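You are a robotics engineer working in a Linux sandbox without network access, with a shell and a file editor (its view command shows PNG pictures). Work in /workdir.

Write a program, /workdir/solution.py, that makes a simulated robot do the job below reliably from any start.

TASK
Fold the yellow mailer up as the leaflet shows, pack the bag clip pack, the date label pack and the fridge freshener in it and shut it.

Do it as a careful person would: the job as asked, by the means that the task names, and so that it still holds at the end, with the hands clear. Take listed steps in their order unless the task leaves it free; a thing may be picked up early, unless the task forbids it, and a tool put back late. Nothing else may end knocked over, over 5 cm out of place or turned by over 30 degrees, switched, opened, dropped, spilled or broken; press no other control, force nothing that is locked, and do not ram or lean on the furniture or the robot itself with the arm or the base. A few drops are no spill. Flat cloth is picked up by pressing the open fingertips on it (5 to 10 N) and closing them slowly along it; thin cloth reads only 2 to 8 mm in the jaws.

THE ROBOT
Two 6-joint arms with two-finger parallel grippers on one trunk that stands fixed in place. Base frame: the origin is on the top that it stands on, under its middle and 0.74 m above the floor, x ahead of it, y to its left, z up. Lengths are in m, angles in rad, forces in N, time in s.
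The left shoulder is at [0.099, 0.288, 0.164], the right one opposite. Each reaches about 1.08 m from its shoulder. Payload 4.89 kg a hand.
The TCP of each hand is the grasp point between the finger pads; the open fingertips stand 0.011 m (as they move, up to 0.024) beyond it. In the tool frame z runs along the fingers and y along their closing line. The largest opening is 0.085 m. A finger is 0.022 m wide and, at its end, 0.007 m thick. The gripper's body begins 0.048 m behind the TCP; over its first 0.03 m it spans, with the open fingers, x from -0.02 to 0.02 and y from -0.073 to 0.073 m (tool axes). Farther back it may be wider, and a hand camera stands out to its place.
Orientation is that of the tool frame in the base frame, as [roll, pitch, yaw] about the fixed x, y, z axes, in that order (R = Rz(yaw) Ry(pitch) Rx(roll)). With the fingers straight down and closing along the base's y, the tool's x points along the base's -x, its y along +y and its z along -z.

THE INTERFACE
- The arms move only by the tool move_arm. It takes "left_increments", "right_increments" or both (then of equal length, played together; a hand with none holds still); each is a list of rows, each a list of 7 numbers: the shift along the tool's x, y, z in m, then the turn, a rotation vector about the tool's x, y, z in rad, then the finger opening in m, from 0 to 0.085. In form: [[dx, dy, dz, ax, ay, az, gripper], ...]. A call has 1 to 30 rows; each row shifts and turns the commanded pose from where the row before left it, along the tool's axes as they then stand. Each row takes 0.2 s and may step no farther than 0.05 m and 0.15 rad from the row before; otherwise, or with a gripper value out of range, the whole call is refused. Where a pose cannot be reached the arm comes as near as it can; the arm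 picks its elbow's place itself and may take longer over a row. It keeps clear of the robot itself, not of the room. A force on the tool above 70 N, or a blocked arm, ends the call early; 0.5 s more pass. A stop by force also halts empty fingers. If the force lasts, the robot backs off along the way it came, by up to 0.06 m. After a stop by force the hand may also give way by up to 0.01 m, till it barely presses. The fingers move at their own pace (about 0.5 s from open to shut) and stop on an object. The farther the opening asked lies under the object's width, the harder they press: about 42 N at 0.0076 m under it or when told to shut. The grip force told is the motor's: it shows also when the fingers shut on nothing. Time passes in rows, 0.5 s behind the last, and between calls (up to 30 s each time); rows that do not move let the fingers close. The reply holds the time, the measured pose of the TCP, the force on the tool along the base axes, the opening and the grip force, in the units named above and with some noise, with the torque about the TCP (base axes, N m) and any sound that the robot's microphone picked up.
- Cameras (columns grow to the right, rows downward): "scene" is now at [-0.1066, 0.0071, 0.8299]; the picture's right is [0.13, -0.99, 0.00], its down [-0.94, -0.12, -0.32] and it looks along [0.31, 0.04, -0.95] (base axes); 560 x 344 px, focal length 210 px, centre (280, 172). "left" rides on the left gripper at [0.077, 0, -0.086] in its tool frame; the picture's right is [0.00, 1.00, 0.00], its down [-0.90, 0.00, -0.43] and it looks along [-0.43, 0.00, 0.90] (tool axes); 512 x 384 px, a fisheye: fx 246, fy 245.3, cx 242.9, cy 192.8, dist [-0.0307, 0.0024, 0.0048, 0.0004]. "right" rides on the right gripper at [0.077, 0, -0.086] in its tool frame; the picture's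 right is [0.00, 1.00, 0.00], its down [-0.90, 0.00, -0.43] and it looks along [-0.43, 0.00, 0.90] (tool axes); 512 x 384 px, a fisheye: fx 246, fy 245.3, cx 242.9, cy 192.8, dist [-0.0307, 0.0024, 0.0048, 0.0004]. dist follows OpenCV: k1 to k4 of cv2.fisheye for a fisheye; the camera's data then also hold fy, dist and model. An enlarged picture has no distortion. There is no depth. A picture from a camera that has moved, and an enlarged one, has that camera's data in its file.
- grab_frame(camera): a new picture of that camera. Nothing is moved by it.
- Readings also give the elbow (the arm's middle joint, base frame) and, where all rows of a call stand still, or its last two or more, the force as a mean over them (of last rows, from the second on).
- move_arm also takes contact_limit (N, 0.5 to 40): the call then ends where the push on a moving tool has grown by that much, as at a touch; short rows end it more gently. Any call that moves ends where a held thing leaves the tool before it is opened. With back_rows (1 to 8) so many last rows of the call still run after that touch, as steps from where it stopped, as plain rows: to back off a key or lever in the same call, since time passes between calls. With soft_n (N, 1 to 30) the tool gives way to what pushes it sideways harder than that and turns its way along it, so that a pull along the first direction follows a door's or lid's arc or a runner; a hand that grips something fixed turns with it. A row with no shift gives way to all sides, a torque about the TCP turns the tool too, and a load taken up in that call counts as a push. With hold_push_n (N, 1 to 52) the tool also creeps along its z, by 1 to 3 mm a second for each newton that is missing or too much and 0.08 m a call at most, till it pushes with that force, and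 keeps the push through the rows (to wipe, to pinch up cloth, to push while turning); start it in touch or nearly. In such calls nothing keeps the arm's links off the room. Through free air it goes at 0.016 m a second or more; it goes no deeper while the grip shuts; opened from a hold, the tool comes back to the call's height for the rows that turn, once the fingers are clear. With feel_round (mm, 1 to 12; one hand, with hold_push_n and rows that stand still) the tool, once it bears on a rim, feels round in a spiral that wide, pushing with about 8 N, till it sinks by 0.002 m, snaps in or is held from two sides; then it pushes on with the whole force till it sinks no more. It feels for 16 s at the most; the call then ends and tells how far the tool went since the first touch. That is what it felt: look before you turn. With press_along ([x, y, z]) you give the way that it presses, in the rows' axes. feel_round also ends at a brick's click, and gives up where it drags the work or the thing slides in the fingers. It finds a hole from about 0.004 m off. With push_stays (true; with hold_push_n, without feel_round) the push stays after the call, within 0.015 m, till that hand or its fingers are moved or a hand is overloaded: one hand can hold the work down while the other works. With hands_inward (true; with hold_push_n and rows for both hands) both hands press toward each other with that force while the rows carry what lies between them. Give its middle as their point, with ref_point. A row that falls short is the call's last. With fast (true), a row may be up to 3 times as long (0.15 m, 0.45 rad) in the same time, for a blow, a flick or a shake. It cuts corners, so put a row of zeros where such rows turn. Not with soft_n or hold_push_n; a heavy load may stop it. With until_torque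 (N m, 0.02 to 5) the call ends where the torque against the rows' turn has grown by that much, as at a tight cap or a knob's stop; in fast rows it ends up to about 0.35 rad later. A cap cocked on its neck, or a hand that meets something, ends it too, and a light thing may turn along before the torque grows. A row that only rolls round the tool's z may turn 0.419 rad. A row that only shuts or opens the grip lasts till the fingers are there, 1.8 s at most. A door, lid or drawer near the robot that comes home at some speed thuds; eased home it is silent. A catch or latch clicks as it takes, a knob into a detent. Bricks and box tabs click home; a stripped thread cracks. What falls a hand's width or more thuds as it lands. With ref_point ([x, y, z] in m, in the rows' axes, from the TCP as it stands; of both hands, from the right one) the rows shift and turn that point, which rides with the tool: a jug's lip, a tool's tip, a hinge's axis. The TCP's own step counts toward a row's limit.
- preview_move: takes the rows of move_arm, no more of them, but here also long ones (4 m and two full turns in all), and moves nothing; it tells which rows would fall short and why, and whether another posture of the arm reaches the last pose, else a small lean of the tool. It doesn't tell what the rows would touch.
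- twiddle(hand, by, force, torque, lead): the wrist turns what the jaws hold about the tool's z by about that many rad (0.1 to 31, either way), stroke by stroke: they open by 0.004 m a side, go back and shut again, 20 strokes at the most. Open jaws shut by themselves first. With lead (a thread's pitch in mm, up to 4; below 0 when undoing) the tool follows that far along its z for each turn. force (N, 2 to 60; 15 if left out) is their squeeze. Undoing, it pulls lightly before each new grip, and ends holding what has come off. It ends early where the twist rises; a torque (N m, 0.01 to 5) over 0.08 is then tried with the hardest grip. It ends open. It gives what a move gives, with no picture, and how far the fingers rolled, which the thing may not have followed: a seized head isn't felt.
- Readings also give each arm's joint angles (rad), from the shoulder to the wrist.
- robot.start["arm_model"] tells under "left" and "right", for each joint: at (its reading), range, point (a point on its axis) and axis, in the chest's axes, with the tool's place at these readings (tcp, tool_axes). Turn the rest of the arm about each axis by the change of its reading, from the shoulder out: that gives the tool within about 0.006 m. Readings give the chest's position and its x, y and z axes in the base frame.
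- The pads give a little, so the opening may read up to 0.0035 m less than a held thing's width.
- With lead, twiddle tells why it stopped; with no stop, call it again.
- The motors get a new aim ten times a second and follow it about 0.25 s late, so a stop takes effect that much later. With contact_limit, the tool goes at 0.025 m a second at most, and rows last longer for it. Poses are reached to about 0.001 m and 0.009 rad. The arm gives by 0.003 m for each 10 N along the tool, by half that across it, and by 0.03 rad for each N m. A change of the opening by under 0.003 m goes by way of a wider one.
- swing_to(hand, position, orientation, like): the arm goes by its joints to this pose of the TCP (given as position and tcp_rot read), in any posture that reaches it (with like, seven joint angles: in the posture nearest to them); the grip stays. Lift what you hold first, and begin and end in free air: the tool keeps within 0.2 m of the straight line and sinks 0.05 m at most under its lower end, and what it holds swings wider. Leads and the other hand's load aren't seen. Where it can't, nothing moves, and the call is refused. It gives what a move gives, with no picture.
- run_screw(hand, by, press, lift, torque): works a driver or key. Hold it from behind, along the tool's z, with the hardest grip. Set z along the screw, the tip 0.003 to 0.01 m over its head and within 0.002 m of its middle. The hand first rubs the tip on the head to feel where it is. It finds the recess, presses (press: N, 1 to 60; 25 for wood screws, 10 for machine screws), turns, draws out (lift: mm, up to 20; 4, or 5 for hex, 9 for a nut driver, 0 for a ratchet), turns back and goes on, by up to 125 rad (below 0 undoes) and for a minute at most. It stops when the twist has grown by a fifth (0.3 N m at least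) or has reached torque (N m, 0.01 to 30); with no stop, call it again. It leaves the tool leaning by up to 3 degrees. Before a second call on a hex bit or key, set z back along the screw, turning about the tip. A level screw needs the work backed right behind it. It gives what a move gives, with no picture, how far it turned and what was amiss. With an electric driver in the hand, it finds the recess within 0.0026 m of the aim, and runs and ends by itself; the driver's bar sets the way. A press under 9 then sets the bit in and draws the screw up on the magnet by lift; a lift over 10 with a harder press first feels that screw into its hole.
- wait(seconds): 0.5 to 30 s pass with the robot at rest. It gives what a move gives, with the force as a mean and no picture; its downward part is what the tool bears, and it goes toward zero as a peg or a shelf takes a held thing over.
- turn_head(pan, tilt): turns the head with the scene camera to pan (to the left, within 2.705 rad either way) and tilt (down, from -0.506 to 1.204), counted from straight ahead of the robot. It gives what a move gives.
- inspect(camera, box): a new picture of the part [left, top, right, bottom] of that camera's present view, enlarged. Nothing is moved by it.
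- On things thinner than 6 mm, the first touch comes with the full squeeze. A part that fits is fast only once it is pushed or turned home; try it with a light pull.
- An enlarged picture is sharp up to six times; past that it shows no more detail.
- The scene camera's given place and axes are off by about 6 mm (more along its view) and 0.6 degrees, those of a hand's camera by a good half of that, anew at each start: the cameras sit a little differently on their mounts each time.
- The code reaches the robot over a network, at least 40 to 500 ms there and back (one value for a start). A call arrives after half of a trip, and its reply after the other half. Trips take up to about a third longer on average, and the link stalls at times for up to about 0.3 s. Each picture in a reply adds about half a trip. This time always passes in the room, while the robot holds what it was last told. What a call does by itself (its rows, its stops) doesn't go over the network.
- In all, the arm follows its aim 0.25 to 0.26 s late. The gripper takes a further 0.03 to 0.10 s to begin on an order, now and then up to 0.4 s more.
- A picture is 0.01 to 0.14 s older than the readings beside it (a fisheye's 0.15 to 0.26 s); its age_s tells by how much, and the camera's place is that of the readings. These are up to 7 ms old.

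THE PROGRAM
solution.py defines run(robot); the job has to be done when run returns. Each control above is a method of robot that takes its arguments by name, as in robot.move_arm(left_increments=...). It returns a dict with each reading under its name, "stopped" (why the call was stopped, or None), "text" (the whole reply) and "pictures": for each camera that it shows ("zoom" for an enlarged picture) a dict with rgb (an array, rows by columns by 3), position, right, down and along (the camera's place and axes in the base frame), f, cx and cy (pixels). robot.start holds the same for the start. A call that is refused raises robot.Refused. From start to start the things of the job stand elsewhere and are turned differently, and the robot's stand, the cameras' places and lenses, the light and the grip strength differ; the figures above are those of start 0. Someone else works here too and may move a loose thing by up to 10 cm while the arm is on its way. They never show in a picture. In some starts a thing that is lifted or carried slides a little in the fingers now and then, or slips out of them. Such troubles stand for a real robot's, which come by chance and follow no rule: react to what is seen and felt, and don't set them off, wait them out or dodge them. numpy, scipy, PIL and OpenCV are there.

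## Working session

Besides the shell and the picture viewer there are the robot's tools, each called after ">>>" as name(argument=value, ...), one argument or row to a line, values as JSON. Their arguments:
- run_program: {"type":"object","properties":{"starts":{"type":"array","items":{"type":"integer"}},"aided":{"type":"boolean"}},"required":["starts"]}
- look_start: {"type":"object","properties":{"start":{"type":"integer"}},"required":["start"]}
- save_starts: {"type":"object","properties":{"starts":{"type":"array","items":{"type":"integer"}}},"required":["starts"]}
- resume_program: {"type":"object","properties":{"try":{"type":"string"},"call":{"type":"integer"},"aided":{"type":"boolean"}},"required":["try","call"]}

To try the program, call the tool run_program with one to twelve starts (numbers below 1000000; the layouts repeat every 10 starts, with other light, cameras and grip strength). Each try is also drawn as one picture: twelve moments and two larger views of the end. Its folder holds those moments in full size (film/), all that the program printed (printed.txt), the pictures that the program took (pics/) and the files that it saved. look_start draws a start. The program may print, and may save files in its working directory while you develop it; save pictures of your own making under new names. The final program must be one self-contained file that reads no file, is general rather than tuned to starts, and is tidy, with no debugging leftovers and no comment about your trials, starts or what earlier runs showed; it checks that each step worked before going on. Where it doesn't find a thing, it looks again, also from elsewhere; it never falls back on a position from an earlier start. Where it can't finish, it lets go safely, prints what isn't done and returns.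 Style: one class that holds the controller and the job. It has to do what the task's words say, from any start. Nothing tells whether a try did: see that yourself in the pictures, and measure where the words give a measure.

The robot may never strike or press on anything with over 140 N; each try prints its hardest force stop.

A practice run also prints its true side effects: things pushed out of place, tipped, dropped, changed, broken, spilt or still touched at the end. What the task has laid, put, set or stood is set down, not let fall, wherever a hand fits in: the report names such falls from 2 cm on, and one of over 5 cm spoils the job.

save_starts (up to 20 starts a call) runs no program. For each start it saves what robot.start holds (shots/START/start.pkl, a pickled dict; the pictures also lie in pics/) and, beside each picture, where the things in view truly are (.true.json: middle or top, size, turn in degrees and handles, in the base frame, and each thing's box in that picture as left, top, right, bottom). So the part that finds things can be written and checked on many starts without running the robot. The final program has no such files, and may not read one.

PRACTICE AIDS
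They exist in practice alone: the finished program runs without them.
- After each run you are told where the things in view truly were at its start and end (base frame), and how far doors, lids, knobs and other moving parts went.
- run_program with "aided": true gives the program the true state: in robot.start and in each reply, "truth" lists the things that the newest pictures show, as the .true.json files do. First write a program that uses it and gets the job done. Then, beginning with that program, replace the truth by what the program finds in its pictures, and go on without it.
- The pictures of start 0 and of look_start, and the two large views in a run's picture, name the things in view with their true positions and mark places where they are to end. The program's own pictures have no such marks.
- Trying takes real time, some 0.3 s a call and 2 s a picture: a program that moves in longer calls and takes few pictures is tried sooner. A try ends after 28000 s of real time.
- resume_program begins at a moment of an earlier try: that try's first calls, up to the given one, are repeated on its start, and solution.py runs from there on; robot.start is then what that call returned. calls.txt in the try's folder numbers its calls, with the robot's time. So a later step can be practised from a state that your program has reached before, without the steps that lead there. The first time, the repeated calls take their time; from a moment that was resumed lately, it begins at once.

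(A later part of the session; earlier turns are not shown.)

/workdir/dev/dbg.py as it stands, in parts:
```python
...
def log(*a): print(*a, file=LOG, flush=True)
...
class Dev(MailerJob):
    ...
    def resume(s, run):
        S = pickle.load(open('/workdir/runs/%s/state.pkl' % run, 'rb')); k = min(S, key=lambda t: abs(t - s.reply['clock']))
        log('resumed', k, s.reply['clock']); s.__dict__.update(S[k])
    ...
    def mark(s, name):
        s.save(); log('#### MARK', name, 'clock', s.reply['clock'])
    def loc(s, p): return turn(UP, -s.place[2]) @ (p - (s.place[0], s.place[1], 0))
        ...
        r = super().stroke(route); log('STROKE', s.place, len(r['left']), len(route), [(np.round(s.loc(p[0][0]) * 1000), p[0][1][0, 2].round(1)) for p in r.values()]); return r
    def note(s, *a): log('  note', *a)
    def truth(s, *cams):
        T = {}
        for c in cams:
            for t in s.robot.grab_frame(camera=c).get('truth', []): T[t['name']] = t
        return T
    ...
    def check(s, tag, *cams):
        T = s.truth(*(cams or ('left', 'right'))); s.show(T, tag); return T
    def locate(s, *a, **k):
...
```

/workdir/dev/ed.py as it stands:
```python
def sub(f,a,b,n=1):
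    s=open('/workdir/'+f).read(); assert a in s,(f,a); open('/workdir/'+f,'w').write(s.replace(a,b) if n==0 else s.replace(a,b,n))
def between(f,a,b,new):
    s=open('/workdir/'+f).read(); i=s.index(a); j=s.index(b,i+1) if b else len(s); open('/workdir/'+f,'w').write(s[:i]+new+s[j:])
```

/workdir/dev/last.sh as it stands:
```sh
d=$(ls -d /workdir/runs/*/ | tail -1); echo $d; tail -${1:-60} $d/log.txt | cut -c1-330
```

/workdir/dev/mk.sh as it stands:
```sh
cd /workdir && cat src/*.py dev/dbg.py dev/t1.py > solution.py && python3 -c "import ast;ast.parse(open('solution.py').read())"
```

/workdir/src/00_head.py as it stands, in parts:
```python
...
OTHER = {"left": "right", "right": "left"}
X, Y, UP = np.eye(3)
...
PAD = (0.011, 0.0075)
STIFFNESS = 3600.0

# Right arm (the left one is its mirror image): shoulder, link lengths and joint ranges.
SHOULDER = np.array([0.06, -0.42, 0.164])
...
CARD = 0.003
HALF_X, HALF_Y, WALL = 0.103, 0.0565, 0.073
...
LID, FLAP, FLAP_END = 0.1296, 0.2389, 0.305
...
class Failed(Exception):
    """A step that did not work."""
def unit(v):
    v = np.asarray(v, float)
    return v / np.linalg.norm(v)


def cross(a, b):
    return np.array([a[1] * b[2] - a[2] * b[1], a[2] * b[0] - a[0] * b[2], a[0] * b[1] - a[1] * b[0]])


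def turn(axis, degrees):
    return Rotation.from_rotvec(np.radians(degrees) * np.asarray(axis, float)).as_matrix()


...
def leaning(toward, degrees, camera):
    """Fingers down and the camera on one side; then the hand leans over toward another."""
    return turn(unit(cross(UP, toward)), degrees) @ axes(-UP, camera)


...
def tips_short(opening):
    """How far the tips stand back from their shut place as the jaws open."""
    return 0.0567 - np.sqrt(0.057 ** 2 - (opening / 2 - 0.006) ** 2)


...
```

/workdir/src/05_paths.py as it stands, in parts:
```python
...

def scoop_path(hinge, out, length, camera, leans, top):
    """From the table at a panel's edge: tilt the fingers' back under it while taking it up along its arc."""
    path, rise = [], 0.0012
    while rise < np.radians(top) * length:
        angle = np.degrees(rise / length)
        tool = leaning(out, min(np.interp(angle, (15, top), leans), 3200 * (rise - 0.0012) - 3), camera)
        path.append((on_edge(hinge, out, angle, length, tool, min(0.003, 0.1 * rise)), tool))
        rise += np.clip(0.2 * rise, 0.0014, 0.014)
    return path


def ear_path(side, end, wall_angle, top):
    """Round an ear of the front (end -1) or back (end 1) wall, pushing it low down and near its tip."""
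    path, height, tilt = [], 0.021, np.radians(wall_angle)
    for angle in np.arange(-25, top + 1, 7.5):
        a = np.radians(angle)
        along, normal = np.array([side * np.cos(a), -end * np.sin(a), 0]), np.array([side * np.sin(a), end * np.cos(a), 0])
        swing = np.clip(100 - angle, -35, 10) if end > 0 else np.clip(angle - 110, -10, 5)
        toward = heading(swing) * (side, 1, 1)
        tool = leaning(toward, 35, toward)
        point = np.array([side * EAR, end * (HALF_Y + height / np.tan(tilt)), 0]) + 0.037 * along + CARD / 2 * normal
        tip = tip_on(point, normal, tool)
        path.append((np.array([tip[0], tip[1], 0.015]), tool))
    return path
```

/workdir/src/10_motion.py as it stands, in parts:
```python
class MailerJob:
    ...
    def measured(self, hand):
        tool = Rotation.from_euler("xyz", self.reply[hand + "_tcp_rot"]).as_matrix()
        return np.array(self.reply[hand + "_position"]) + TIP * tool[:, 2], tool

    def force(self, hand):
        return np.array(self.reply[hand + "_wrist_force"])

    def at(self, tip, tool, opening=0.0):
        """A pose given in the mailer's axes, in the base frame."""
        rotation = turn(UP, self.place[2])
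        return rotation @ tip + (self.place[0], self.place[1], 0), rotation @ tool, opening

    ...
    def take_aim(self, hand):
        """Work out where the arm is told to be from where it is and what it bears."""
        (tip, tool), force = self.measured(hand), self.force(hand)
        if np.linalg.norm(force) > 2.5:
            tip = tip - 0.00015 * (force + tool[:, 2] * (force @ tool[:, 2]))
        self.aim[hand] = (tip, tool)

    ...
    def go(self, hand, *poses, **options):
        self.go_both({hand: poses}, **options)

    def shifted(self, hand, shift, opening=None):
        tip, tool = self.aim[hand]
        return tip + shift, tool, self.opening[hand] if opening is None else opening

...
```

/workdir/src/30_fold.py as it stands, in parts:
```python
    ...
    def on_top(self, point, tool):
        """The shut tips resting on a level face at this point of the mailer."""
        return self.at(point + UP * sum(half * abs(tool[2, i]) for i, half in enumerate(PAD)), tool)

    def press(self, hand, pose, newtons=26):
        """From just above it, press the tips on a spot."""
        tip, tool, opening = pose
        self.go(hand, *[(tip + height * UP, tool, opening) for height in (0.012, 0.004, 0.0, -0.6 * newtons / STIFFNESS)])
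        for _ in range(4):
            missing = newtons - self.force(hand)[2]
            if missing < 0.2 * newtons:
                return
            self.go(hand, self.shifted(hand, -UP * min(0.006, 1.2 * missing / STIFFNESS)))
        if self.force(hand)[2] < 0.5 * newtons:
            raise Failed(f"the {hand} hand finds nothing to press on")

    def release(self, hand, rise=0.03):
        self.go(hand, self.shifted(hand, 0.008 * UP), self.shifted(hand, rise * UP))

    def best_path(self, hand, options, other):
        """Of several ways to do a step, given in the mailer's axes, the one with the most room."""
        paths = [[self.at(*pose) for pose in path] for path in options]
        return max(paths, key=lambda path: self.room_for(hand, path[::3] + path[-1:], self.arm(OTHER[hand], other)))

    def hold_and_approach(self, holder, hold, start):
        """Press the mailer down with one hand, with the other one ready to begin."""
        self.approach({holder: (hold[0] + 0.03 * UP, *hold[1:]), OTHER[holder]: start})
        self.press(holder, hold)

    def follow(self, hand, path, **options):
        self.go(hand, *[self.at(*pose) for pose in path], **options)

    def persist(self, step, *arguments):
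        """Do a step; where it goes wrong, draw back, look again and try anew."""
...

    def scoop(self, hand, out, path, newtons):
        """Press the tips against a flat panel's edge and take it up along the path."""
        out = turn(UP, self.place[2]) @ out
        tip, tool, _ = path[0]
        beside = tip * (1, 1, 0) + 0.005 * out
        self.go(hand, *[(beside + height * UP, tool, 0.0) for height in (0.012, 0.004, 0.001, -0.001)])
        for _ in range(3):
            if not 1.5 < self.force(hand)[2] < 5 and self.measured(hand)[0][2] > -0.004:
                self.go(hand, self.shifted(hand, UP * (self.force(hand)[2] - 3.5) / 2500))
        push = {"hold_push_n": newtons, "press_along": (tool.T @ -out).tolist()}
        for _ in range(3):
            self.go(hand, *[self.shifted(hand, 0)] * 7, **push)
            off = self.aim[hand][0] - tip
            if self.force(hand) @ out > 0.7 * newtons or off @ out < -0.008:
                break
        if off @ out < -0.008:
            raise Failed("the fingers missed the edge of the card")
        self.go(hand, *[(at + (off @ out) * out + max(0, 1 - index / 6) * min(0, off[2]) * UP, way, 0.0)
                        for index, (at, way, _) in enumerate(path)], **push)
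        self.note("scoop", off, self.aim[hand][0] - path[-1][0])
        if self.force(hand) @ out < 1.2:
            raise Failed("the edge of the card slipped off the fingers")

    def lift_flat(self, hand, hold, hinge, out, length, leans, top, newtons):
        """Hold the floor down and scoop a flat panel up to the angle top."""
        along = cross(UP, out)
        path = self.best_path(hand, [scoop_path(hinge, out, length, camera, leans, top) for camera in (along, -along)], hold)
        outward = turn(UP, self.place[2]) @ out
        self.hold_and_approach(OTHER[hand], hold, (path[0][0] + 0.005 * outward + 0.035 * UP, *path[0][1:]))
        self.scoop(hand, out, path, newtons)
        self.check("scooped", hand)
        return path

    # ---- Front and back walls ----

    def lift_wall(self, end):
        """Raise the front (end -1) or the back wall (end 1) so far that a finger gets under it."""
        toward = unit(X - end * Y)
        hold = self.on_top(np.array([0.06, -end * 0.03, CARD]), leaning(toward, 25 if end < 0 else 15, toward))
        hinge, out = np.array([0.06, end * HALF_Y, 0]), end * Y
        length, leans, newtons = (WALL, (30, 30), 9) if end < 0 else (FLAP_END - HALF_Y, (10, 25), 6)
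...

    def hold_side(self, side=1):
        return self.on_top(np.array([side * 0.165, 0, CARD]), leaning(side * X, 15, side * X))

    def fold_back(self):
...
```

```bash
cd /workdir; sh dev/last.sh 100 | cut -c1-150
```

```text
/workdir/runs/029_start5/
resumed 97.0 97.0
101.4 travel l [  59 -143   36] e [-0.9 -1.1 -0.7] F [1 0 1] w0  
107.1 travel r [61 30 38] e [ 1.2 -0.2  0.1] F [0 1 0] w0  
108.8 press r [59 32  7] e [-1.   1.7  3.8] F [ 1 -1  7] w0  
109.8 press r [59 32  7] e [-1.   1.8  9.5] F [ 5 -4 23] w0  
111.6 scoop l [  60 -142    0] e [0.1 0.5 1. ] F [0 0 3] w0 H[ 5 -4 21] 
113.8 scoop l [  60 -135    0] e [-0.2  6.5  0.8] F [ 0 -5  4] w0 H[ 4 -4 22] 
116.1 scoop l [  59 -133    0] e [-0.5  1.6  1.2] F [-1 -9  5] w0 H[ 4 -1 20] 
120.4 scoop l [  60 -112   43] e [ 0.2 -5.6 -4.9] F [1 0 0] w0 H[ 2  4 21] 
  note scoop [ 0.0052  0.0006 -0.0033] [-0.0004 -0.0002 -0.0049]
  note RETRY the edge of the card slipped off the fingers
122.5 draw_back l [  61 -150  110] e [0.5 1.2 0.3] F [0 0 0] w0 H[ 3  5 20] 
125.2 draw_back r [ 96  68 108] e [-1.1  1.1 -0. ] F [ 0 -1 -1] w0  
  TRUTH locate M[0. 4. 2.]/-89.0/t0 front=2
129.1 travel r [59 31 37] e [-1.   1.5 -0.2] F [ 0 -1  1] w0  
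131.6 travel l [  59 -144   36] e [-1.  -1.8 -0. ] F [1 1 0] w0  
133.3 press r [61 29  7] e [ 0.7 -1.2  3.7] F [-1  0  7] w0  
134.4 press r [61 29  7] e [ 0.7 -1.1  9.4] F [ 3 -7 22] w0  
136.1 scoop l [  61 -141    0] e [1.2 0.8 0.6] F [-1 -1  4] w0 H[ 3 -7 22] 
138.4 scoop l [  61 -135    0] e [0.5 6.8 0.9] F [-1 -4  4] w0 H[ 4 -5 22] 
140.7 scoop l [  60 -133    0] e [-0.2  1.3  1.2] F [ 0 -8  4] w0 H[ 3 -1 20] 
145.0 scoop l [  60 -113   41] e [-0.4 -6.2 -6.8] F [-1 -4 -2] w0 H[ 2  5 21] 
  note scoop [ 0.0048 -0.0004 -0.0028] [-0.0008  0.0002 -0.0065]
  TRUTH scooped M[-1.  5.  4.]/-89.0/t2 front=34 back=2
147.2 lift_wall l [  61 -139   41] e [ 1.2 -0.2  1.3] F [0 0 0] w0 H[ 2  4 19] 
148.5 release r [60 30 29] e [-0.4 -0.4  2.1] F [0 0 0] w0  
  TRUTH locate M[-1.  3.  2.]/-89.0/t0 front=12
#### MARK front lifted clock 148.5
157.7 travel l [ 57 318  33] e [-2.7  0.7 -3.5] F [ 0  0 -1] w0  
163.9 travel r [ 61 -30  34] e [ 0.7 -0.2 -1.7] F [-1  0  0] w0  
165.6 press r [ 59 -30   5] e [-0.6 -0.4  3.6] F [ 3 -1  9] w0  
166.7 press r [ 59 -30   5] e [-0.7 -0.4  9.2] F [ 4 -1 20] w0  
167.8 press r [ 59 -30   5] e [-0.8 -0.4 11.1] F [ 4 -1 24] w0  
169.5 scoop l [ 61 317   0] e [ 0.9 -0.2  0.9] F [0 0 0] w0 H[ 3 -1 25] 
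170.6 scoop l [ 61 317   0] e [-0.1  0.   1.1] F [ 0 -3  6] w0 H[ 3 -2 24] 
171.7 scoop l [ 61 317   0] e [-0.1  0.   0.3] F [-1 -1  3] w0 H[ 3 -1 24] 
174.0 scoop l [ 61 312   0] e [-0.  -5.2  0.3] F [-1  3  3] w0 H[ 2 -1 25] 
176.3 scoop l [ 61 312   0] e [0.  0.  0.9] F [0 6 2] w0 H[ 2 -2 25] 
183.2 scoop l [ 60 188 206] e [ -0.4 -13.7   6. ] F [0 0 1] w0 H[ 3 -1 24] 
  note scoop [-0.0018 -0.0011 -0.0021] [-0.0155  0.0003  0.006 ]
  note RETRY the edge of the card slipped off the fingers
185.9 draw_back r [ 81 -53 117] e [-2.1  0.2  0.9] F [0 0 0] w0  
  TRUTH locate M[ 1. -1.  2.]/-89.0/t0 front=12
190.2 travel l [ 62 318  36] e [ 1.9  0.9 -0.3] F [0 0 0] w0  
192.2 travel r [ 60 -29  34] e [-0.   1.3 -2.3] F [0 0 0] w0  
193.9 press r [ 61 -31   5] e [ 0.7 -1.4  3.8] F [1 0 6] w0  
194.9 press r [ 61 -31   5] e [ 0.6 -1.4  9.4] F [ 5 -1 17] w0  
196.1 press r [ 60 -31   5] e [ 0.5 -1.4 12.3] F [ 6 -3 25] w0  
197.8 scoop l [ 59 317   0] e [-0.6 -0.6  0.8] F [-1  1  3] w0 H[ 7 -1 24] 
200.0 scoop l [ 59 312   0] e [-0.9 -5.2  0.9] F [-1  5  3] w0 H[ 6 -2 24] 
206.9 scoop l [ 59 189 205] e [ -1.4 -13.9   5. ] F [0 0 0] w0 H[ 4 -3 24] 
  note scoop [-0.0009  0.0007 -0.0025] [-0.0148  0.0012  0.005 ]
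  note RETRY the edge of the card slipped off the fingers
209.7 draw_back r [ 84 -54 119] e [ 0.3 -0.8  3. ] F [0 0 0] w0  
  TRUTH locate M[0. 0. 2.]/-89.0/t0 front=12
214.1 travel l [ 61 316  37] e [ 0.7 -1.7  0.4] F [1 0 0] w0  
216.2 travel r [ 60 -30  35] e [-0.  -0.2 -0.9] F [-1  0  0] w0  
217.9 press r [ 60 -31   5] e [ 0.1 -0.6  3.6] F [0 0 7] w0  
219.0 press r [ 60 -31   5] e [ 0.  -0.6  9.1] F [ 5 -1 23] w0  
220.7 scoop l [ 60 319   0] e [-0.   1.7  0.7] F [-1 -1  6] w0 H[ 4 -2 22] 
221.8 scoop l [ 60 319   0] e [-0.   1.6 -0.1] F [ 0 -1  2] w0 H[ 5 -1 22] 
224.1 scoop l [ 60 313   0] e [-0.5 -4.3  0. ] F [1 2 3] w0 H[ 5 -1 23] 
226.4 scoop l [ 60 312   0] e [ 0.2 -1.3  0.9] F [-1  8  1] w0 H[ 5 -2 21] 
233.3 scoop l [ 59 188 206] e [ -0.9 -13.6   6. ] F [0 1 0] w0 H[ 3 -4 23] 
  note scoop [-0.0021  0.0002 -0.002 ] [-0.0158  0.0007  0.006 ]
  note RETRY the edge of the card slipped off the fingers
236.0 draw_back r [ 83 -52 117] e [0.1 1.  1.7] F [-1 -1  0] w0  
  TRUTH locate M[-0. -1.  2.]/-89.0/t0 front=12
240.4 travel l [ 61 319  37] e [1.  1.5 0.3] F [1 0 0] w0  
242.5 travel r [ 61 -32  37] e [ 1.3 -1.5  1.2] F [-1 -1  0] w0  
244.2 press r [ 58 -28   5] e [-1.6  1.7  3.6] F [ 3  0 12] w0  
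245.3 press r [ 58 -28   5] e [-1.6  1.6  8.1] F [ 7  1 23] w0  
247.0 scoop l [ 60 317   0] e [-0.3 -0.8  0.7] F [ 1 -1  2] w0 H[ 7  0 22] 
249.3 scoop l [ 60 312   0] e [-0.2 -5.1  0.8] F [0 7 2] w0 H[ 6  2 23] 
256.2 scoop l [ 60 189 206] e [  0.3 -13.3   5.9] F [ 1 -1  0] w0 H[ 4 -2 22] 
  note scoop [-0.001   0.0001 -0.002 ] [-0.0143 -0.0004  0.0059]
FAIL Failed('the edge of the card slipped off the fingers') [('main', 968), ('persist', 785), ('lift_wall', 839), ('lift_flat', 827), ('scoop', 819)]
```

```bash
cd /workdir; cat > dev/t1.py <<'E'


def main(j):
    j.resume('029_start5'); j.verbose = False
    toward = unit(X - Y)
    hold = j.on_top(np.array([0.06, -0.03, CARD]), leaning(toward, 15, toward))
    j.hold_and_approach('right', hold, j.at(np.array([0.06, 0.32, 0.035]), leaning(Y, 0, -X)))
    j.press('right', hold, 35)
    def ang():
        T = j.truth('left'); return [round(T[n]['now'], 1) for n in ('yellow mailer back wall', 'yellow mailer lid', 'yellow mailer tuck flap') if n in T], T.get('yellow mailer tuck flap', {}).get('centre')
    M = turn(UP, -j.place[2])
    for name, cam, lean, opening in (('back', -X, 0, 0.0), ('inner', -X, 5, 0.06), ('side', -Y, 0, 0.0)):
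        tool = leaning(Y, lean, cam); across = unit(Y - tool[:, 2] * (Y @ tool[:, 2]))
        lead = {'back': 0.0075, 'side': 0.011, 'inner': -opening / 2}[name]
        tip = np.array([0.06, FLAP_END + 0.004, 0.007 * np.sin(np.radians(lean))]) + lead * across + (tips_short(opening) if opening else 0) * tool[:, 2]
        j.go('left', *[j.at(tip + h * UP, tool, opening) for h in (0.03, 0.03, 0.03, 0.012, 0.004, 0.001, 0)])
        for _ in range(5):
            if j.force('left')[2] < 1.5: j.go('left', j.shifted('left', -0.0007 * UP))
        j.take_aim = lambda h: None
        for _ in range(12):
            if (M @ j.force('left'))[1] > 9: break
            j.go('left', j.shifted('left', M.T @ (-0.001 * Y)))
        log(name, np.round(j.loc(j.measured('left')[0]) * 1000, 1), np.round(M @ j.force('left'), 1))
        for k in range(9):
            j.go('left', j.shifted('left', 0.0012 * UP))
            log('   ', np.round(j.loc(j.measured('left')[0]) * 1000, 1), np.round(M @ j.force('left'), 1), ang())
            if k > 2 and (M @ j.force('left'))[1] < 1.5: break
        del j.take_aim
        j.go('left', j.shifted('left', M.T @ (0.012 * Y)), j.shifted('left', M.T @ (0.012 * Y) + 0.03 * UP))
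E
sh dev/mk.sh; grep " 148.5" runs/029_start5/calls.txt
```

```text
64 148.5 s move_arm
```

>>> resume_program(
  try="029_start5",
  call=64,
  aided=true,
)

```text
start 5: the program ran to its end; ended at 171 s after 10 calls; force stops 0; side effects: kit box is still touched; picture: runs/030_start5/film.png
truly, at the start (base frame, m): yellow mailer middle [0.193, -0.019, 0.002], turned -72.0 degrees; bag clip pack middle [0.088, 0.272, 0.009], turned -177.0 degrees; yellow mailer inside top [0.197, -0.018, 0.003], turned -72.0 degrees; date label pack middle [0.251, 0.233, 0.008], turned -133.0 degrees; fridge freshener middle [0.109, -0.266, 0.009], turned -61.0 degrees; yellow mailer right lid wing middle [0.405, -0.077, 0.002], turned to 0.0 degrees (shut 90.0, open 0.0); yellow mailer tuck flap middle [0.453, 0.063, 0.002], turned to -0.0 degrees (shut 90.0, open 0.0); yellow mailer lid middle [0.369, 0.037, 0.002], turned to -0.0 degrees (shut 90.0, open 0.0); yellow mailer right back ear middle [0.318, -0.111, 0.002], turned to 0.0 degrees (shut 90.0, open 0.0); yellow mailer back wall middle [0.282, 0.009, 0.002], turned to -0.0 degrees (shut 90.0, open 0.0); yellow mailer left lid wing middle [0.333, 0.15, 0.002], turned to 0.0 degrees (shut 90.0, open 0.0); yellow mailer right wall top middle [0.248, -0.19, 0.002], turned to 0.0 degrees (shut 90.0, open 0.0); yellow mailer right outer wall middle [0.236, -0.152, 0.002], turned to -0.0 degrees (shut 90.0, open 0.0); yellow mailer right inner wall middle [0.26, -0.228, 0.002], turned to 0.0 degrees (shut 90.0, open 0.0); mailer leaflet middle [0.427, -0.448, 0.133], turned -101.0 degrees; yellow mailer left back ear middle [0.243, 0.128, 0.002], turned to 0.0 degrees (shut 90.0, open 0.0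)
truly, at the end (base frame, m): yellow mailer middle [0.198, 0.178, 0.002], turned -89.0 degrees; bag clip pack middle [-0.035, 0.237, 0.009], turned -176.0 degrees; yellow mailer inside top [0.202, 0.178, 0.003], turned -89.0 degrees; date label pack middle [-0.015, -0.114, 0.008], turned -135.0 degrees; fridge freshener middle [0.109, -0.266, 0.009], turned -61.0 degrees; yellow mailer tuck flap middle [0.471, 0.181, 0.002], turned to 0.0 degrees (shut 90.0, open 0.0); yellow mailer right front ear middle [0.109, 0.052, 0.009], turned to 0.0 degrees (shut 90.0, open 0.0); yellow mailer right outer wall middle [0.2, 0.038, 0.002], turned to 0.2 degrees (shut 90.0, open 0.0); yellow mailer front wall middle [0.107, 0.177, 0.009], turned to 12.2 degrees (shut 90.0, open 0.0); yellow mailer right wall top middle [0.2, -0.002, 0.002], turned to -0.2 degrees (shut 90.0, open 0.0); yellow mailer right back ear middle [0.291, 0.054, 0.002], turned to 0.1 degrees (shut 90.0, open 0.0); yellow mailer back wall middle [0.292, 0.179, 0.002], turned to -0.0 degrees (shut 90.0, open 0.0); yellow mailer right lid wing middle [0.384, 0.061, 0.002], turned to 0.1 degrees (shut 90.0, open 0.0); yellow mailer lid middle [0.383, 0.18, 0.002], turned to -0.0 degrees (shut 90.0, open 0.0); yellow mailer right inner wall middle [0.201, -0.041, 0.002], turned to 0.1 degrees (shut 90.0, open 0.0); yellow mailer left front ear middle [0.106, 0.302, 0.009], turned to 0.0 degrees (shut 90.0, open 0.0)
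truly, parts that move: yellow mailer right lid wing turns from 90 (shut) to 0 (open) degrees: 0 at the start, 0 to 0.1 on the way, 0.1 at the end; yellow mailer tuck flap turns from 90 (shut) to 0 (open) degrees: -0 at the start, -0 to -0 on the way, 0 at the end; yellow mailer lid turns from 90 (shut) to 0 (open) degrees: -0 at the start, -0 to -0 on the way, -0 at the end; yellow mailer right back ear turns from 90 (shut) to 0 (open) degrees: 0 at the start, 0 to 0.1 on the way, 0.1 at the end; yellow mailer back wall turns from 90 (shut) to 0 (open) degrees: -0 at the start, -0 to 2.2 on the way, -0 at the end; yellow mailer left lid wing turns from 90 (shut) to 0 (open) degrees: 0 at the start, 0 to 0 on the way, 0 at the end; yellow mailer right wall top turns from 90 (shut) to 0 (open) degrees: 0 at the start, -0.2 to 0 on the way, -0.2 at the end; yellow mailer right outer wall turns from 90 (shut) to 0 (open) degrees: -0 at the start, -0 to 0.6 on the way, 0.2 at the end
FAIL AttributeError("Can't get local object 'main.<locals>.<lambda>'")
```

```bash
cd /workdir; sh dev/last.sh 100 | cut -c1-150
```

```text
/workdir/runs/030_start5/
resumed 148.5 148.5
FAIL AttributeError("Can't get local object 'main.<locals>.<lambda>'") [('main', 984), ('go', 362), ('go_both', 357), ('move', 908), ('save', 895)]
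```

```bash
cd /workdir; python3 - <<'E'
import sys; sys.path.insert(0,'dev')
from ed import *
sub('dev/t1.py',"j.take_aim = lambda h: None","j.frozen = True")
sub('dev/t1.py',"del j.take_aim","j.frozen = False")
sub('dev/dbg.py',"    def note(s","    frozen = False\n    def take_aim(s, h):\n        if not s.frozen: super().take_aim(h)\n    def note(s")
E
sh dev/mk.sh
```

```text
(no output)
```

>>> resume_program(
  try="029_start5",
  call=64,
  aided=true,
)

```text
start 5: the program ran to its end; ended at 257 s after 97 calls; force stops 0; side effects: kit box is still touched; picture: runs/031_start5/film.png
truly, at the start (base frame, m): yellow mailer middle [0.193, -0.019, 0.002], turned -72.0 degrees; bag clip pack middle [0.088, 0.272, 0.009], turned -177.0 degrees; yellow mailer inside top [0.197, -0.018, 0.003], turned -72.0 degrees; date label pack middle [0.251, 0.233, 0.008], turned -133.0 degrees; fridge freshener middle [0.109, -0.266, 0.009], turned -61.0 degrees; yellow mailer right lid wing middle [0.405, -0.077, 0.002], turned to 0.0 degrees (shut 90.0, open 0.0); yellow mailer tuck flap middle [0.453, 0.063, 0.002], turned to -0.0 degrees (shut 90.0, open 0.0); yellow mailer lid middle [0.369, 0.037, 0.002], turned to -0.0 degrees (shut 90.0, open 0.0); yellow mailer right back ear middle [0.318, -0.111, 0.002], turned to 0.0 degrees (shut 90.0, open 0.0); yellow mailer back wall middle [0.282, 0.009, 0.002], turned to -0.0 degrees (shut 90.0, open 0.0); yellow mailer left lid wing middle [0.333, 0.15, 0.002], turned to 0.0 degrees (shut 90.0, open 0.0); yellow mailer right wall top middle [0.248, -0.19, 0.002], turned to 0.0 degrees (shut 90.0, open 0.0); yellow mailer right outer wall middle [0.236, -0.152, 0.002], turned to -0.0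 degrees (shut 90.0, open 0.0); yellow mailer right inner wall middle [0.26, -0.228, 0.002], turned to 0.0 degrees (shut 90.0, open 0.0); mailer leaflet middle [0.427, -0.448, 0.133], turned -101.0 degrees; yellow mailer left back ear middle [0.243, 0.128, 0.002], turned to 0.0 degrees (shut 90.0, open 0.0)
truly, at the end (base frame, m): yellow mailer middle [0.198, 0.18, 0.002], turned -90.0 degrees; bag clip pack middle [-0.035, 0.237, 0.009], turned -176.0 degrees; yellow mailer inside top [0.202, 0.18, 0.003], turned -90.0 degrees; date label pack middle [-0.015, -0.114, 0.008], turned -135.0 degrees; fridge freshener middle [0.109, -0.266, 0.009], turned -61.0 degrees; yellow mailer right front ear middle [0.108, 0.054, 0.009], turned to 0.0 degrees (shut 90.0, open 0.0); yellow mailer right outer wall middle [0.198, 0.039, 0.002], turned to 0.2 degrees (shut 90.0, open 0.0); yellow mailer front wall middle [0.106, 0.179, 0.009], turned to 12.2 degrees (shut 90.0, open 0.0); yellow mailer tuck flap middle [0.47, 0.181, 0.002], turned to 0.8 degrees (shut 90.0, open 0.0); yellow mailer right wall top middle [0.199, 0.0, 0.002], turned to -0.2 degrees (shut 90.0, open 0.0); yellow mailer right back ear middle [0.29, 0.055, 0.002], turned to 0.1 degrees (shut 90.0, open 0.0); yellow mailer back wall middle [0.291, 0.18, 0.002], turned to -0.0 degrees (shut 90.0, open 0.0); yellow mailer right inner wall middle [0.199, -0.04, 0.002], turned to 0.1 degrees (shut 90.0, open 0.0); yellow mailer lid middle [0.382, 0.18, 0.002], turned to -0.0 degrees (shut 90.0, open 0.0); yellow mailer right lid wing middle [0.382, 0.061, 0.002], turned to 0.1 degrees (shut 90.0, open 0.0); yellow mailer left front ear middle [0.106, 0.304, 0.009], turned to 0.0 degrees (shut 90.0, open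 0.0)
truly, parts that move: yellow mailer right lid wing turns from 90 (shut) to 0 (open) degrees: 0 at the start, 0 to 0.1 on the way, 0.1 at the end; yellow mailer tuck flap turns from 90 (shut) to 0 (open) degrees: -0 at the start, -0 to 0.8 on the way, 0.8 at the end; yellow mailer lid turns from 90 (shut) to 0 (open) degrees: -0 at the start, -0 to 2 on the way, -0 at the end; yellow mailer right back ear turns from 90 (shut) to 0 (open) degrees: 0 at the start, 0 to 0.1 on the way, 0.1 at the end; yellow mailer back wall turns from 90 (shut) to 0 (open) degrees: -0 at the start, -0 to 1.2 on the way, -0 at the end; yellow mailer left lid wing turns from 90 (shut) to 0 (open) degrees: 0 at the start, 0 to 0.2 on the way, 0.2 at the end; yellow mailer right wall top turns from 90 (shut) to 0 (open) degrees: 0 at the start, -0.2 to 0 on the way, -0.2 at the end; yellow mailer right outer wall turns from 90 (shut) to 0 (open) degrees: -0 at the start, -0 to 0.2 on the way, 0.2 at the end
```

```bash
cd /workdir; sh dev/last.sh 100 | cut -c1-150
```

```text
/workdir/runs/031_start5/
resumed 148.5 148.5
back [ 62.  311.2  -0.5] [ 0.  11.6  2.6]
    [ 62.  311.   -0.4] [-1.8 10.9  0.6] ([-0.0, 0.0, -0.0], [0.47, 0.181, 0.002])
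    [ 62.3 310.9   0.5] [-0.5 10.8  0.3] ([-0.0, 0.3, -0.0], [0.47, 0.181, 0.002])
    [ 62. 311.   2.] [ 0.1  7.9 -0.7] ([0.1, 0.6, -0.0], [0.47, 0.181, 0.004])
    [ 62.3 311.    3.4] [-2.7  8.6 -0.1] ([0.2, 0.9, 0.0], [0.47, 0.181, 0.005])
    [ 62.7 310.9   4.9] [-0.   6.7 -0.1] ([0.4, 1.0, 0.3], [0.47, 0.181, 0.006])
    [ 62.6 310.6   6.3] [ 1.1  9.6 -0.5] ([0.4, 1.4, 0.5], [0.47, 0.181, 0.007])
    [ 62.5 310.6   8.1] [ 0.1  8.2 -0.2] ([0.7, 1.5, 0.5], [0.47, 0.181, 0.008])
    [ 62.3 310.3   9.2] [ 1.   9.8 -0.3] ([0.7, 1.9, 0.8], [0.47, 0.181, 0.009])
    [ 62.2 310.5  10. ] [-0.2  7.9  0.8] ([0.8, 1.9, 0.8], [0.47, 0.181, 0.01])
inner [ 60.9 273.3  -1.8] [-3.4  9.1  0.5]
    [ 61. 273.  -1.] [0.8 9.9 0.5] ([0.0, 0.7, 0.8], [0.47, 0.181, 0.004])
    [ 61.  273.2  -0.5] [-0.   8.3 -0.2] ([0.1, 0.7, 0.8], [0.47, 0.181, 0.004])
    [ 61.1 273.3   1.1] [-0.9  7.7  0.9] ([0.3, 0.9, 0.8], [0.47, 0.181, 0.005])
    [ 61.  273.2   1.4] [-0.7  8.4  0. ] ([0.3, 0.9, 0.8], [0.47, 0.181, 0.006])
    [ 60.9 273.3   2.9] [-0.8  7.4 -0.4] ([0.5, 1.2, 0.8], [0.47, 0.181, 0.007])
    [ 61.5 273.    4.4] [-1.3  8.   0.6] ([0.7, 1.4, 0.8], [0.47, 0.181, 0.008])
    [ 61.6 273.1   5.6] [-1.3  7.9  0. ] ([0.9, 1.6, 0.8], [0.47, 0.181, 0.009])
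    [ 61.7 273.1   8. ] [-0.7  6.8  0.1] ([1.1, 2.0, 0.8], [0.47, 0.181, 0.011])
    [ 61.5 273.1   8.5] [ 0.8  7.  -0.2] ([1.2, 2.0, 0.8], [0.47, 0.181, 0.012])
side [ 57.9 316.5   1.6] [ 1.1 10.7 -0.2]
    [ 57.8 316.4   2.6] [-1.2  8.6 -0.2] ([0.1, 0.7, 0.8], [0.47, 0.181, 0.004])
    [ 57.8 316.2   3.1] [-0.6  6.  -0.5] ([0.2, 0.7, 0.8], [0.47, 0.181, 0.005])
    [ 58.1 316.3   3.6] [-2.3  6.6 -0.8] ([0.3, 0.7, 0.8], [0.47, 0.181, 0.005])
    [ 58.2 316.1   5.2] [-0.   5.9 -0.7] ([0.6, 0.9, 0.8], [0.47, 0.181, 0.006])
    [ 58.3 316.3   6. ] [ 0.9  6.4 -0.1] ([0.7, 1.0, 0.8], [0.47, 0.181, 0.007])
    [ 58.3 316.2   7.8] [-0.6  7.2 -0.5] ([0.8, 1.2, 0.8], [0.47, 0.181, 0.008])
    [ 58.2 316.2   8.3] [ 0.8  6.8 -0.4] ([0.9, 1.3, 0.8], [0.47, 0.181, 0.009])
    [ 58.4 316.2   9.9] [0.5 6.4 0.1] ([1.1, 1.5, 0.8], [0.47, 0.181, 0.01])
    [ 58.  315.9  10.7] [0.9 6.7 0.6] ([1.2, 1.7, 0.8], [0.47, 0.181, 0.011])
```

```bash
cd /workdir
python3 - <<'E'
import sys; sys.path.insert(0,'dev')
from ed import *
between('src/05_paths.py','def scoop_path','def ear_path','''def pad_on_edge(hinge, out, angle, length, tool, overlap=0.0):
    """The open hand with the pad of its outer finger against the free edge of a panel."""
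    a = np.radians(angle)
    along, under = np.cos(a) * out + np.sin(a) * UP, np.sin(a) * out - np.cos(a) * UP
    across = np.sign(tool[:, 1] @ out) * tool[:, 1]
    edge = hinge + CARD / 2 * (UP + under) + length * along
    return edge - SCOOP_OPENING / 2 * across + (overlap + tips_short(SCOOP_OPENING)) * tool[:, 2], tool, SCOOP_OPENING


def scoop_path(hinge, out, length, camera, top):
    """From the table at a panel's edge up along its arc, slowly at first."""
    path, rise, tool = [], 0.001, leaning(out, 7, camera)
    while rise < np.radians(top) * length:
        path.append(pad_on_edge(hinge, out, np.degrees(rise / length), length, tool))
        rise += np.clip(0.16 * rise, 0.001, 0.006)
    return path


''')
sub('src/00_head.py',"STIFFNESS = 3600.0\n","STIFFNESS = 3600.0\nSCOOP_OPENING = 0.05\n")
between('src/30_fold.py','    def scoop(self','    def hold_side','''    def scoop(self, hand, out, path, newtons):
        """Press a finger's pad against a flat panel's edge and take it up along the path."""
        out = turn(UP, self.place[2]) @ out
        tip, tool, opening = path[0]
        self.go(hand, *[(tip + 0.005 * out + height * UP, tool, opening) for height in (0.012, 0.004, 0.001, -0.001)])
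        for _ in range(4):
            if not 1.5 < self.force(hand)[2] < 5 and self.measured(hand)[0][2] > tip[2] - 0.005:
                self.go(hand, self.shifted(hand, UP * (self.force(hand)[2] - 3.5) / 2500))
        inward = (tool.T @ -out).tolist()
        for _ in range(3):
            self.go(hand, *[self.shifted(hand, 0)] * 9, hold_push_n=newtons[0], press_along=inward)
            off = self.aim[hand][0] - tip
            if self.force(hand) @ out > 0.75 * newtons[0] or off @ out < -0.009:
                break
        if off @ out < -0.009:
            raise Failed("the fingers missed the edge of the card")
        for part, push in zip((slice(0, 20), slice(19, None)), newtons):
            poses = [(at + self.aim[hand][0] - path[part][0][0], tool, opening) for at, _, _ in path[part]]
            self.go(hand, *poses[1:], hold_push_n=push, press_along=inward)
            self.note("scoop", off, self.aim[hand][0] - path[part][-1][0])
            self.check("scooped", hand)
            if self.force(hand) @ out < 1.5:
                raise Failed("the edge of the card slipped off the fingers")

    def lift_flat(self, hand, hold, hinge, out, length, top, newtons):
        """Hold the floor down and scoop a flat panel up to the angle top."""
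        along = cross(UP, out)
        path = self.best_path(hand, [scoop_path(hinge, out, length, camera, top) for camera in (along, -along)], hold)
        outward = turn(UP, self.place[2]) @ out
        self.hold_and_approach(OTHER[hand], hold, (path[0][0] + 0.005 * outward + 0.035 * UP, *path[0][1:]), 32)
        self.scoop(hand, out, path, newtons)
        return turn(UP, -self.place[2]) @ path[-1][1]

    # ---- Front and back walls ----

    def lift_wall(self, end):
        """Raise the front (end -1) or the back wall (end 1) so far that a finger gets under it."""
        toward = unit(X - end * Y)
        hold = self.on_top(np.array([0.06, -end * 0.03, CARD]), leaning(toward, 25 if end < 0 else 15, toward))
        hinge, out = np.array([0.06, end * HALF_Y, 0]), end * Y
        length, top, newtons = (WALL, 55, (11, 10)) if end < 0 else (FLAP_END - HALF_Y, 45, (10, 6))
        tool = self.lift_flat("left", hold, hinge, out, length, top, newtons)
        self.follow("left", [pad_on_edge(hinge, out, angle, length + gap, tool) for angle, gap in
                             ((top - 8, 0.003), (top - 18, 0.007), (top - 22, 0.012))], step=0.015)
        self.go("left", self.shifted("left", 0.04 * UP))
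        self.release("right")
        self.creases["front" if end < 0 else "back"] = 28

''')
sub('src/30_fold.py',"def hold_and_approach(self, holder, hold, start):","def hold_and_approach(self, holder, hold, start, newtons=26):")
sub('src/30_fold.py',"self.press(holder, hold)","self.press(holder, hold, newtons)")
sub('src/30_fold.py',"(0.012, 0.004, 0.0, -0.6 * newtons / STIFFNESS)","(0.012, 0.004, 0.0, -0.5 * newtons / STIFFNESS, -newtons / STIFFNESS)")
E
cat > dev/t1.py <<'E'


def main(j):
    j.resume('025_start5')
    j.persist(j.lift_wall, -1); j.locate(); j.mark('front lifted')
    j.persist(j.lift_wall, 1); j.locate(); j.mark('back lifted')
    j.fold_back(); j.locate(); j.mark('back')
E
sh dev/mk.sh
```

```text
(no output)
```

>>> resume_program(
  try="025_start5",
  call=40,
  aided=true,
)

```text
start 5: the program ran to its end; ended at 279 s after 86 calls; force stops 0; side effects: kit box is still touched; picture: runs/032_start5/film.png
truly, at the start (base frame, m): yellow mailer middle [0.193, -0.019, 0.002], turned -72.0 degrees; bag clip pack middle [0.088, 0.272, 0.009], turned -177.0 degrees; yellow mailer inside top [0.197, -0.018, 0.003], turned -72.0 degrees; date label pack middle [0.251, 0.233, 0.008], turned -133.0 degrees; fridge freshener middle [0.109, -0.266, 0.009], turned -61.0 degrees; yellow mailer right lid wing middle [0.405, -0.077, 0.002], turned to 0.0 degrees (shut 90.0, open 0.0); yellow mailer tuck flap middle [0.453, 0.063, 0.002], turned to -0.0 degrees (shut 90.0, open 0.0); yellow mailer lid middle [0.369, 0.037, 0.002], turned to -0.0 degrees (shut 90.0, open 0.0); yellow mailer right back ear middle [0.318, -0.111, 0.002], turned to 0.0 degrees (shut 90.0, open 0.0); yellow mailer back wall middle [0.282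, 0.009, 0.002], turned to -0.0 degrees (shut 90.0, open 0.0); yellow mailer left lid wing middle [0.333, 0.15, 0.002], turned to 0.0 degrees (shut 90.0, open 0.0); yellow mailer right wall top middle [0.248, -0.19, 0.002], turned to 0.0 degrees (shut 90.0, open 0.0); yellow mailer right outer wall middle [0.236, -0.152, 0.002], turned to -0.0 degrees (shut 90.0, open 0.0); yellow mailer right inner wall middle [0.26, -0.228, 0.002], turned to 0.0 degrees (shut 90.0, open 0.0); mailer leaflet middle [0.427, -0.448, 0.133], turned -101.0 degrees; yellow mailer left back ear middle [0.243, 0.128, 0.002], turned to 0.0 degrees (shut 90.0, open 0.0)
truly, at the end (base frame, m): yellow mailer middle [0.195, 0.178, 0.002], turned -89.0 degrees; bag clip pack middle [-0.035, 0.237, 0.009], turned -176.0 degrees; yellow mailer inside top [0.199, 0.178, 0.003], turned -89.0 degrees; date label pack middle [-0.015, -0.114, 0.008], turned -135.0 degrees; fridge freshener middle [0.109, -0.266, 0.009], turned -61.0 degrees; yellow mailer right front ear middle [0.108, 0.052, 0.015], turned to 0.1 degrees (shut 90.0, open 0.0); yellow mailer front wall middle [0.105, 0.177, 0.015], turned to 22.0 degrees (shut 90.0, open 0.0); yellow mailer right outer wall middle [0.197, 0.038, 0.002], turned to 0.1 degrees (shut 90.0, open 0.0); yellow mailer right wall top middle [0.197, -0.002, 0.002], turned to -0.2 degrees (shut 90.0, open 0.0); yellow mailer right back ear middle [0.288, 0.054, 0.002], turned to 0.1 degrees (shut 90.0, open 0.0); yellow mailer back wall middle [0.289, 0.179, 0.002], turned to -0.0 degrees (shut 90.0, open 0.0); yellow mailer right inner wall middle [0.198, -0.041, 0.002], turned to 0.1 degrees (shut 90.0, open 0.0); yellow mailer left front ear middle [0.105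, 0.302, 0.015], turned to 0.0 degrees (shut 90.0, open 0.0); yellow mailer right lid wing middle [0.381, 0.061, 0.002], turned to 0.1 degrees (shut 90.0, open 0.0); yellow mailer lid middle [0.38, 0.18, 0.002], turned to 0.2 degrees (shut 90.0, open 0.0); yellow mailer left outer wall middle [0.194, 0.318, 0.002], turned to 0.1 degrees (shut 90.0, open 0.0)
truly, parts that move: yellow mailer right lid wing turns from 90 (shut) to 0 (open) degrees: 0 at the start, 0 to 0.1 on the way, 0.1 at the end; yellow mailer tuck flap turns from 90 (shut) to 0 (open) degrees: -0 at the start, -0 to 3.7 on the way, 3.1 at the end; yellow mailer lid turns from 90 (shut) to 0 (open) degrees: -0 at the start, -0 to 6.9 on the way, 0.2 at the end; yellow mailer right back ear turns from 90 (shut) to 0 (open) degrees: 0 at the start, 0 to 0.1 on the way, 0.1 at the end; yellow mailer back wall turns from 90 (shut) to 0 (open) degrees: -0 at the start, -0 to 5.1 on the way, -0 at the end; yellow mailer left lid wing turns from 90 (shut) to 0 (open) degrees: 0 at the start, 0 to 0.2 on the way, 0.2 at the end; yellow mailer right wall top turns from 90 (shut) to 0 (open) degrees: 0 at the start, -0.2 to 0 on the way, -0.2 at the end; yellow mailer right outer wall turns from 90 (shut) to 0 (open) degrees: -0 at the start, -0 to 0.1 on the way, 0.1 at the end
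FAIL Failed('the edge of the card slipped off the fingers')
```

```bash
cd /workdir; sh dev/last.sh 100 | cut -c1-150
```

```text
/workdir/runs/032_start5/
resumed 97.0 97.0
101.3 travel l [  59 -110   35] e [-0.8 -0.7 -0.6] F [1 0 1] w50  
107.1 travel r [61 30 38] e [1.1 0.1 0.1] F [0 0 0] w0  
109.0 press r [59 32  7] e [-1.2  1.8  8.1] F [ 4 -4 18] w0  
110.1 press r [59 32  7] e [-1.3  1.9 12.6] F [ 6 -6 30] w0  
111.8 scoop l [  59 -110    0] e [-0.8 -0.2  0.2] F [1 1 2] w50 H[ 5 -6 29] 
114.5 scoop l [  59 -101    0] e [-0.9  7.9 -0.6] F [ 0 -9  0] w52 H[ 4 -2 29] 
119.2 scoop l [ 59 -81  44] e [0.2 5.3 0.8] F [0 0 0] w50 H[ 3  3 27] 
  note scoop [ 0.0043  0.001  -0.0019] [ 0.0096  0.0009 -0.0011]
  TRUTH scooped M[-1.  3.  2.]/-90.0/t0 front=2
  note RETRY the edge of the card slipped off the fingers
121.9 draw_back l [ 60 -89 120] e [0.4 1.  0.7] F [0 0 0] w50 H[ 2  2 27] 
124.7 draw_back r [ 97  68 109] e [-0.7  0.2  0.4] F [ 0  0 -1] w0  
  TRUTH locate M[1. 3. 2.]/-90.0/t0 front=2
128.6 travel l [  59 -110   34] e [-0.9 -0.2 -1.7] F [0 0 0] w50  
130.7 travel r [60 33 39] e [0.4 2.7 1.5] F [-1  0  0] w0  
132.6 press r [60 28  7] e [ 0.1 -1.7  8.2] F [ 6 -5 22] w0  
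133.7 press r [60 28  7] e [ 0.  -1.6 11.3] F [ 8 -8 31] w0  
135.4 scoop l [  61 -109    1] e [ 0.9 -0.1  1.4] F [ 0  1 -1] w50 H[ 9 -6 29] 
136.5 scoop l [  61 -110    0] e [ 0.1 -0.4  0.4] F [0 0 3] w50 H[ 8 -7 31] 
139.2 scoop l [  61 -102    0] e [-0.3  7.7 -0. ] F [ 0 -8  5] w51 H[ 6 -5 29] 
141.8 scoop l [  60 -100   -1] e [-0.1  0.6  1.2] F [  0 -10   5] w52 H[ 5 -1 29] 
146.5 scoop l [ 60 -86  41] e [-0.8 -1.8 -0.1] F [ 1 -3 -2] w50 H[ 4  3 28] 
  note scoop [ 0.006  -0.0005 -0.0033] [ 0.0046  0.0004 -0.0029]
  TRUTH scooped M[-2.  3.  2.]/-89.0/t0 front=37
148.6 scoop l [ 60 -75  55] e [ 0.4 -1.2 -0.2] F [-1 -2 -3] w50 H[ 5  2 27] 
  note scoop [ 0.006  -0.0005 -0.0033] [ 0.0038 -0.0002 -0.0023]
  TRUTH scooped M[-2.  3.  2.]/-89.0/t0 front=51
150.7 lift_wall l [  59 -104   47] e [-1.  -0.4  0.5] F [0 0 0] w50 H[ 4  2 28] 
151.7 lift_wall l [  61 -104   87] e [ 2.3  0.1 -0. ] F [ 0 -1 -1] w50 H[ 3  2 28] 
153.0 release r [60 29 24] e [ 0.2 -1.2 -1. ] F [1 1 0] w0  
  TRUTH locate M[-2.  3.  2.]/-89.0/t0 front=22
#### MARK front lifted clock 153.0
159.4 travel l [ 61 285  35] e [ 1. -0. -1.] F [ 1  0 -1] w50  
163.8 travel r [ 59 -30  36] e [-1.2  0.1  0.6] F [0 0 0] w0  
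165.7 press r [ 61 -29   5] e [0.8 0.5 8. ] F [ 4 -2 19] w0  
166.8 press r [ 61 -30   5] e [ 0.8  0.5 12.3] F [ 7 -4 29] w0  
168.4 scoop l [ 60 285   1] e [-0.4  0.3  0.4] F [-1  0  0] w50 H[ 7 -3 30] 
169.6 scoop l [ 60 285   0] e [-0.   0.   1.4] F [0 0 2] w50 H[ 6 -3 30] 
172.3 scoop l [ 59 279   1] e [-0.3 -6.3  1.6] F [-1 11  0] w52 H[ 6 -3 30] 
176.9 scoop l [ 59 274  47] e [-0.   1.  -0.2] F [0 8 1] w51 H[ 5 -2 30] 
  note scoop [-0.0027  0.0005 -0.0006] [-0.0028  0.0006 -0.0012]
  TRUTH scooped M[0. 0. 2.]/-90.0/t0 flap=3 front=22 lid=7 back=5
183.2 scoop l [ 59 185 172] e [  0.1 -23.3  -0.1] F [0 0 0] w50 H[ 6 -3 30] 
  note scoop [-0.0027  0.0005 -0.0006] [-0.0261  0.0003 -0.0013]
  TRUTH scooped M[0. 0. 2.]/-90.0/t0 front=22
  note RETRY the edge of the card slipped off the fingers
186.5 draw_back r [ 82 -53 116] e [-1.8 -0.   0.3] F [0 0 1] w0  
  TRUTH locate M[-0. -1.  2.]/-89.0/t0 front=22
190.1 travel r [ 62 -29  35] e [ 2.1  1.1 -0.6] F [-1  0  0] w0  
197.1 travel l [ 59 285  37] e [-0.8 -0.2  1.3] F [ 0 -1 -1] w50  
199.1 press r [ 60 -30   5] e [-0.5 -0.4  8.1] F [ 3  0 20] w0  
200.2 press r [ 60 -30   5] e [-0.4 -0.3 12. ] F [ 6 -5 29] w0  
201.9 scoop l [ 60 286   0] e [ 0.5  1.1 -0.2] F [-1  0  3] w50 H[ 6 -5 30] 
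204.5 scoop l [ 60 280   0] e [ 0.4 -5.3 -0.1] F [1 9 0] w52 H[ 6 -4 28] 
209.2 scoop l [ 60 275  46] e [ 0.1  0.9 -0.6] F [1 6 0] w51 H[ 5 -5 29] 
  note scoop [-0.0017 -0.0003 -0.0011] [-0.0018 -0.0002 -0.002 ]
  TRUTH scooped M[-1.  1.  2.]/-90.0/t0 flap=3 front=22 lid=7 back=5
215.4 scoop l [ 61 184 172] e [  0.9 -24.9   0.5] F [1 0 0] w50 H[ 4 -4 30] 
  note scoop [-0.0017 -0.0003 -0.0011] [-0.0267 -0.0014 -0.0015]
  TRUTH scooped M[-1.  1.  2.]/-90.0/t0 front=22
  note RETRY the edge of the card slipped off the fingers
218.7 draw_back r [ 82 -52 116] e [-1.7  0.9  0.5] F [ 0  0 -1] w0  
  TRUTH locate M[0. 0. 2.]/-89.0/t0 front=22
222.2 travel r [ 62 -30  35] e [ 1.6 -0.3 -0.5] F [-1 -1  0] w0  
224.7 travel l [ 60 283  35] e [ 0.4 -1.4 -1.1] F [0 0 0] w50  
226.7 press r [ 61 -30   5] e [ 0.7 -0.3  8. ] F [ 4 -2 17] w0  
227.7 press r [ 61 -30   5] e [ 0.7 -0.3 12.8] F [ 6 -2 30] w0  
229.4 scoop l [ 59 286   1] e [-1.   1.1  0.9] F [-1  0  0] w50 H[ 4 -2 30] 
230.5 scoop l [ 59 287   0] e [0.3 0.9 0.5] F [-1  0  2] w50 H[ 5 -1 30] 
233.2 scoop l [ 59 279   0] e [ 0.3 -6.5  0.7] F [ 1 10  0] w52 H[ 5 -2 29] 
237.9 scoop l [ 60 274  46] e [ 0.4  0.5 -0. ] F [0 6 2] w51 H[ 4 -3 29] 
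  note scoop [-0.0019  0.0008 -0.001 ] [-0.0023  0.0004 -0.0016]
  TRUTH scooped M[0. 0. 2.]/-89.0/t0 flap=4 front=22 lid=7 back=5
244.2 scoop l [ 60 185 172] e [  0.5 -23.8   0.2] F [0 0 0] w50 H[ 4 -2 30] 
  note scoop [-0.0019  0.0008 -0.001 ] [-0.0261 -0.0004 -0.0015]
  TRUTH scooped M[0. 0. 2.]/-89.0/t0 front=22
  note RETRY the edge of the card slipped off the fingers
247.5 draw_back r [ 83 -54 117] e [-0.2 -0.5  1.5] F [0 0 0] w0  
  TRUTH locate M[ 1. -0.  2.]/-89.0/t0 front=22
251.3 travel r [ 61 -30  34] e [ 1.1  0.3 -1.9] F [ 0 -1 -1] w0  
258.3 travel l [ 60 284  36] e [ 0.  -0.5  0.1] F [ 1 -1  0] w50  
260.2 press r [ 60 -31   5] e [-0.2 -1.   8. ] F [ 2 -1 20] w0  
261.3 press r [ 60 -31   5] e [-0.2 -1.  11.9] F [ 3 -3 27] w0  
263.0 scoop l [ 59 285   0] e [-0.8  0.4  0.3] F [ 0 -1  0] w50 H[ 3 -3 26] 
264.1 scoop l [ 59 286   0] e [0.1 0.5 0.9] F [0 1 4] w50 H[ 2 -4 26] 
266.8 scoop l [ 60 279   0] e [ 0.3 -6.2  1. ] F [ 0 10  0] w52 H[ 2 -4 27] 
271.5 scoop l [ 60 274  45] e [ 0.3  0.6 -0.7] F [0 6 1] w51 H[ 2 -4 27] 
  note scoop [-0.0022  0.0005 -0.0012] [-0.0026  0.0003 -0.0023]
  TRUTH scooped M[-1. -1.  2.]/-89.0/t0 flap=3 front=22 lid=7 back=5
277.8 scoop l [ 60 184 173] e [  0.3 -23.9   1.1] F [0 0 0] w50 H[ 3 -4 26] 
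  note scoop [-0.0022  0.0005 -0.0012] [-0.0265 -0.0003 -0.0012]
  TRUTH scooped M[-1. -1.  2.]/-89.0/t0 front=22
FAIL Failed('the edge of the card slipped off the fingers') [('main', 980), ('persist', 793), ('lift_wall', 847), ('lift_flat', 836), ('scoop', 828)]
```

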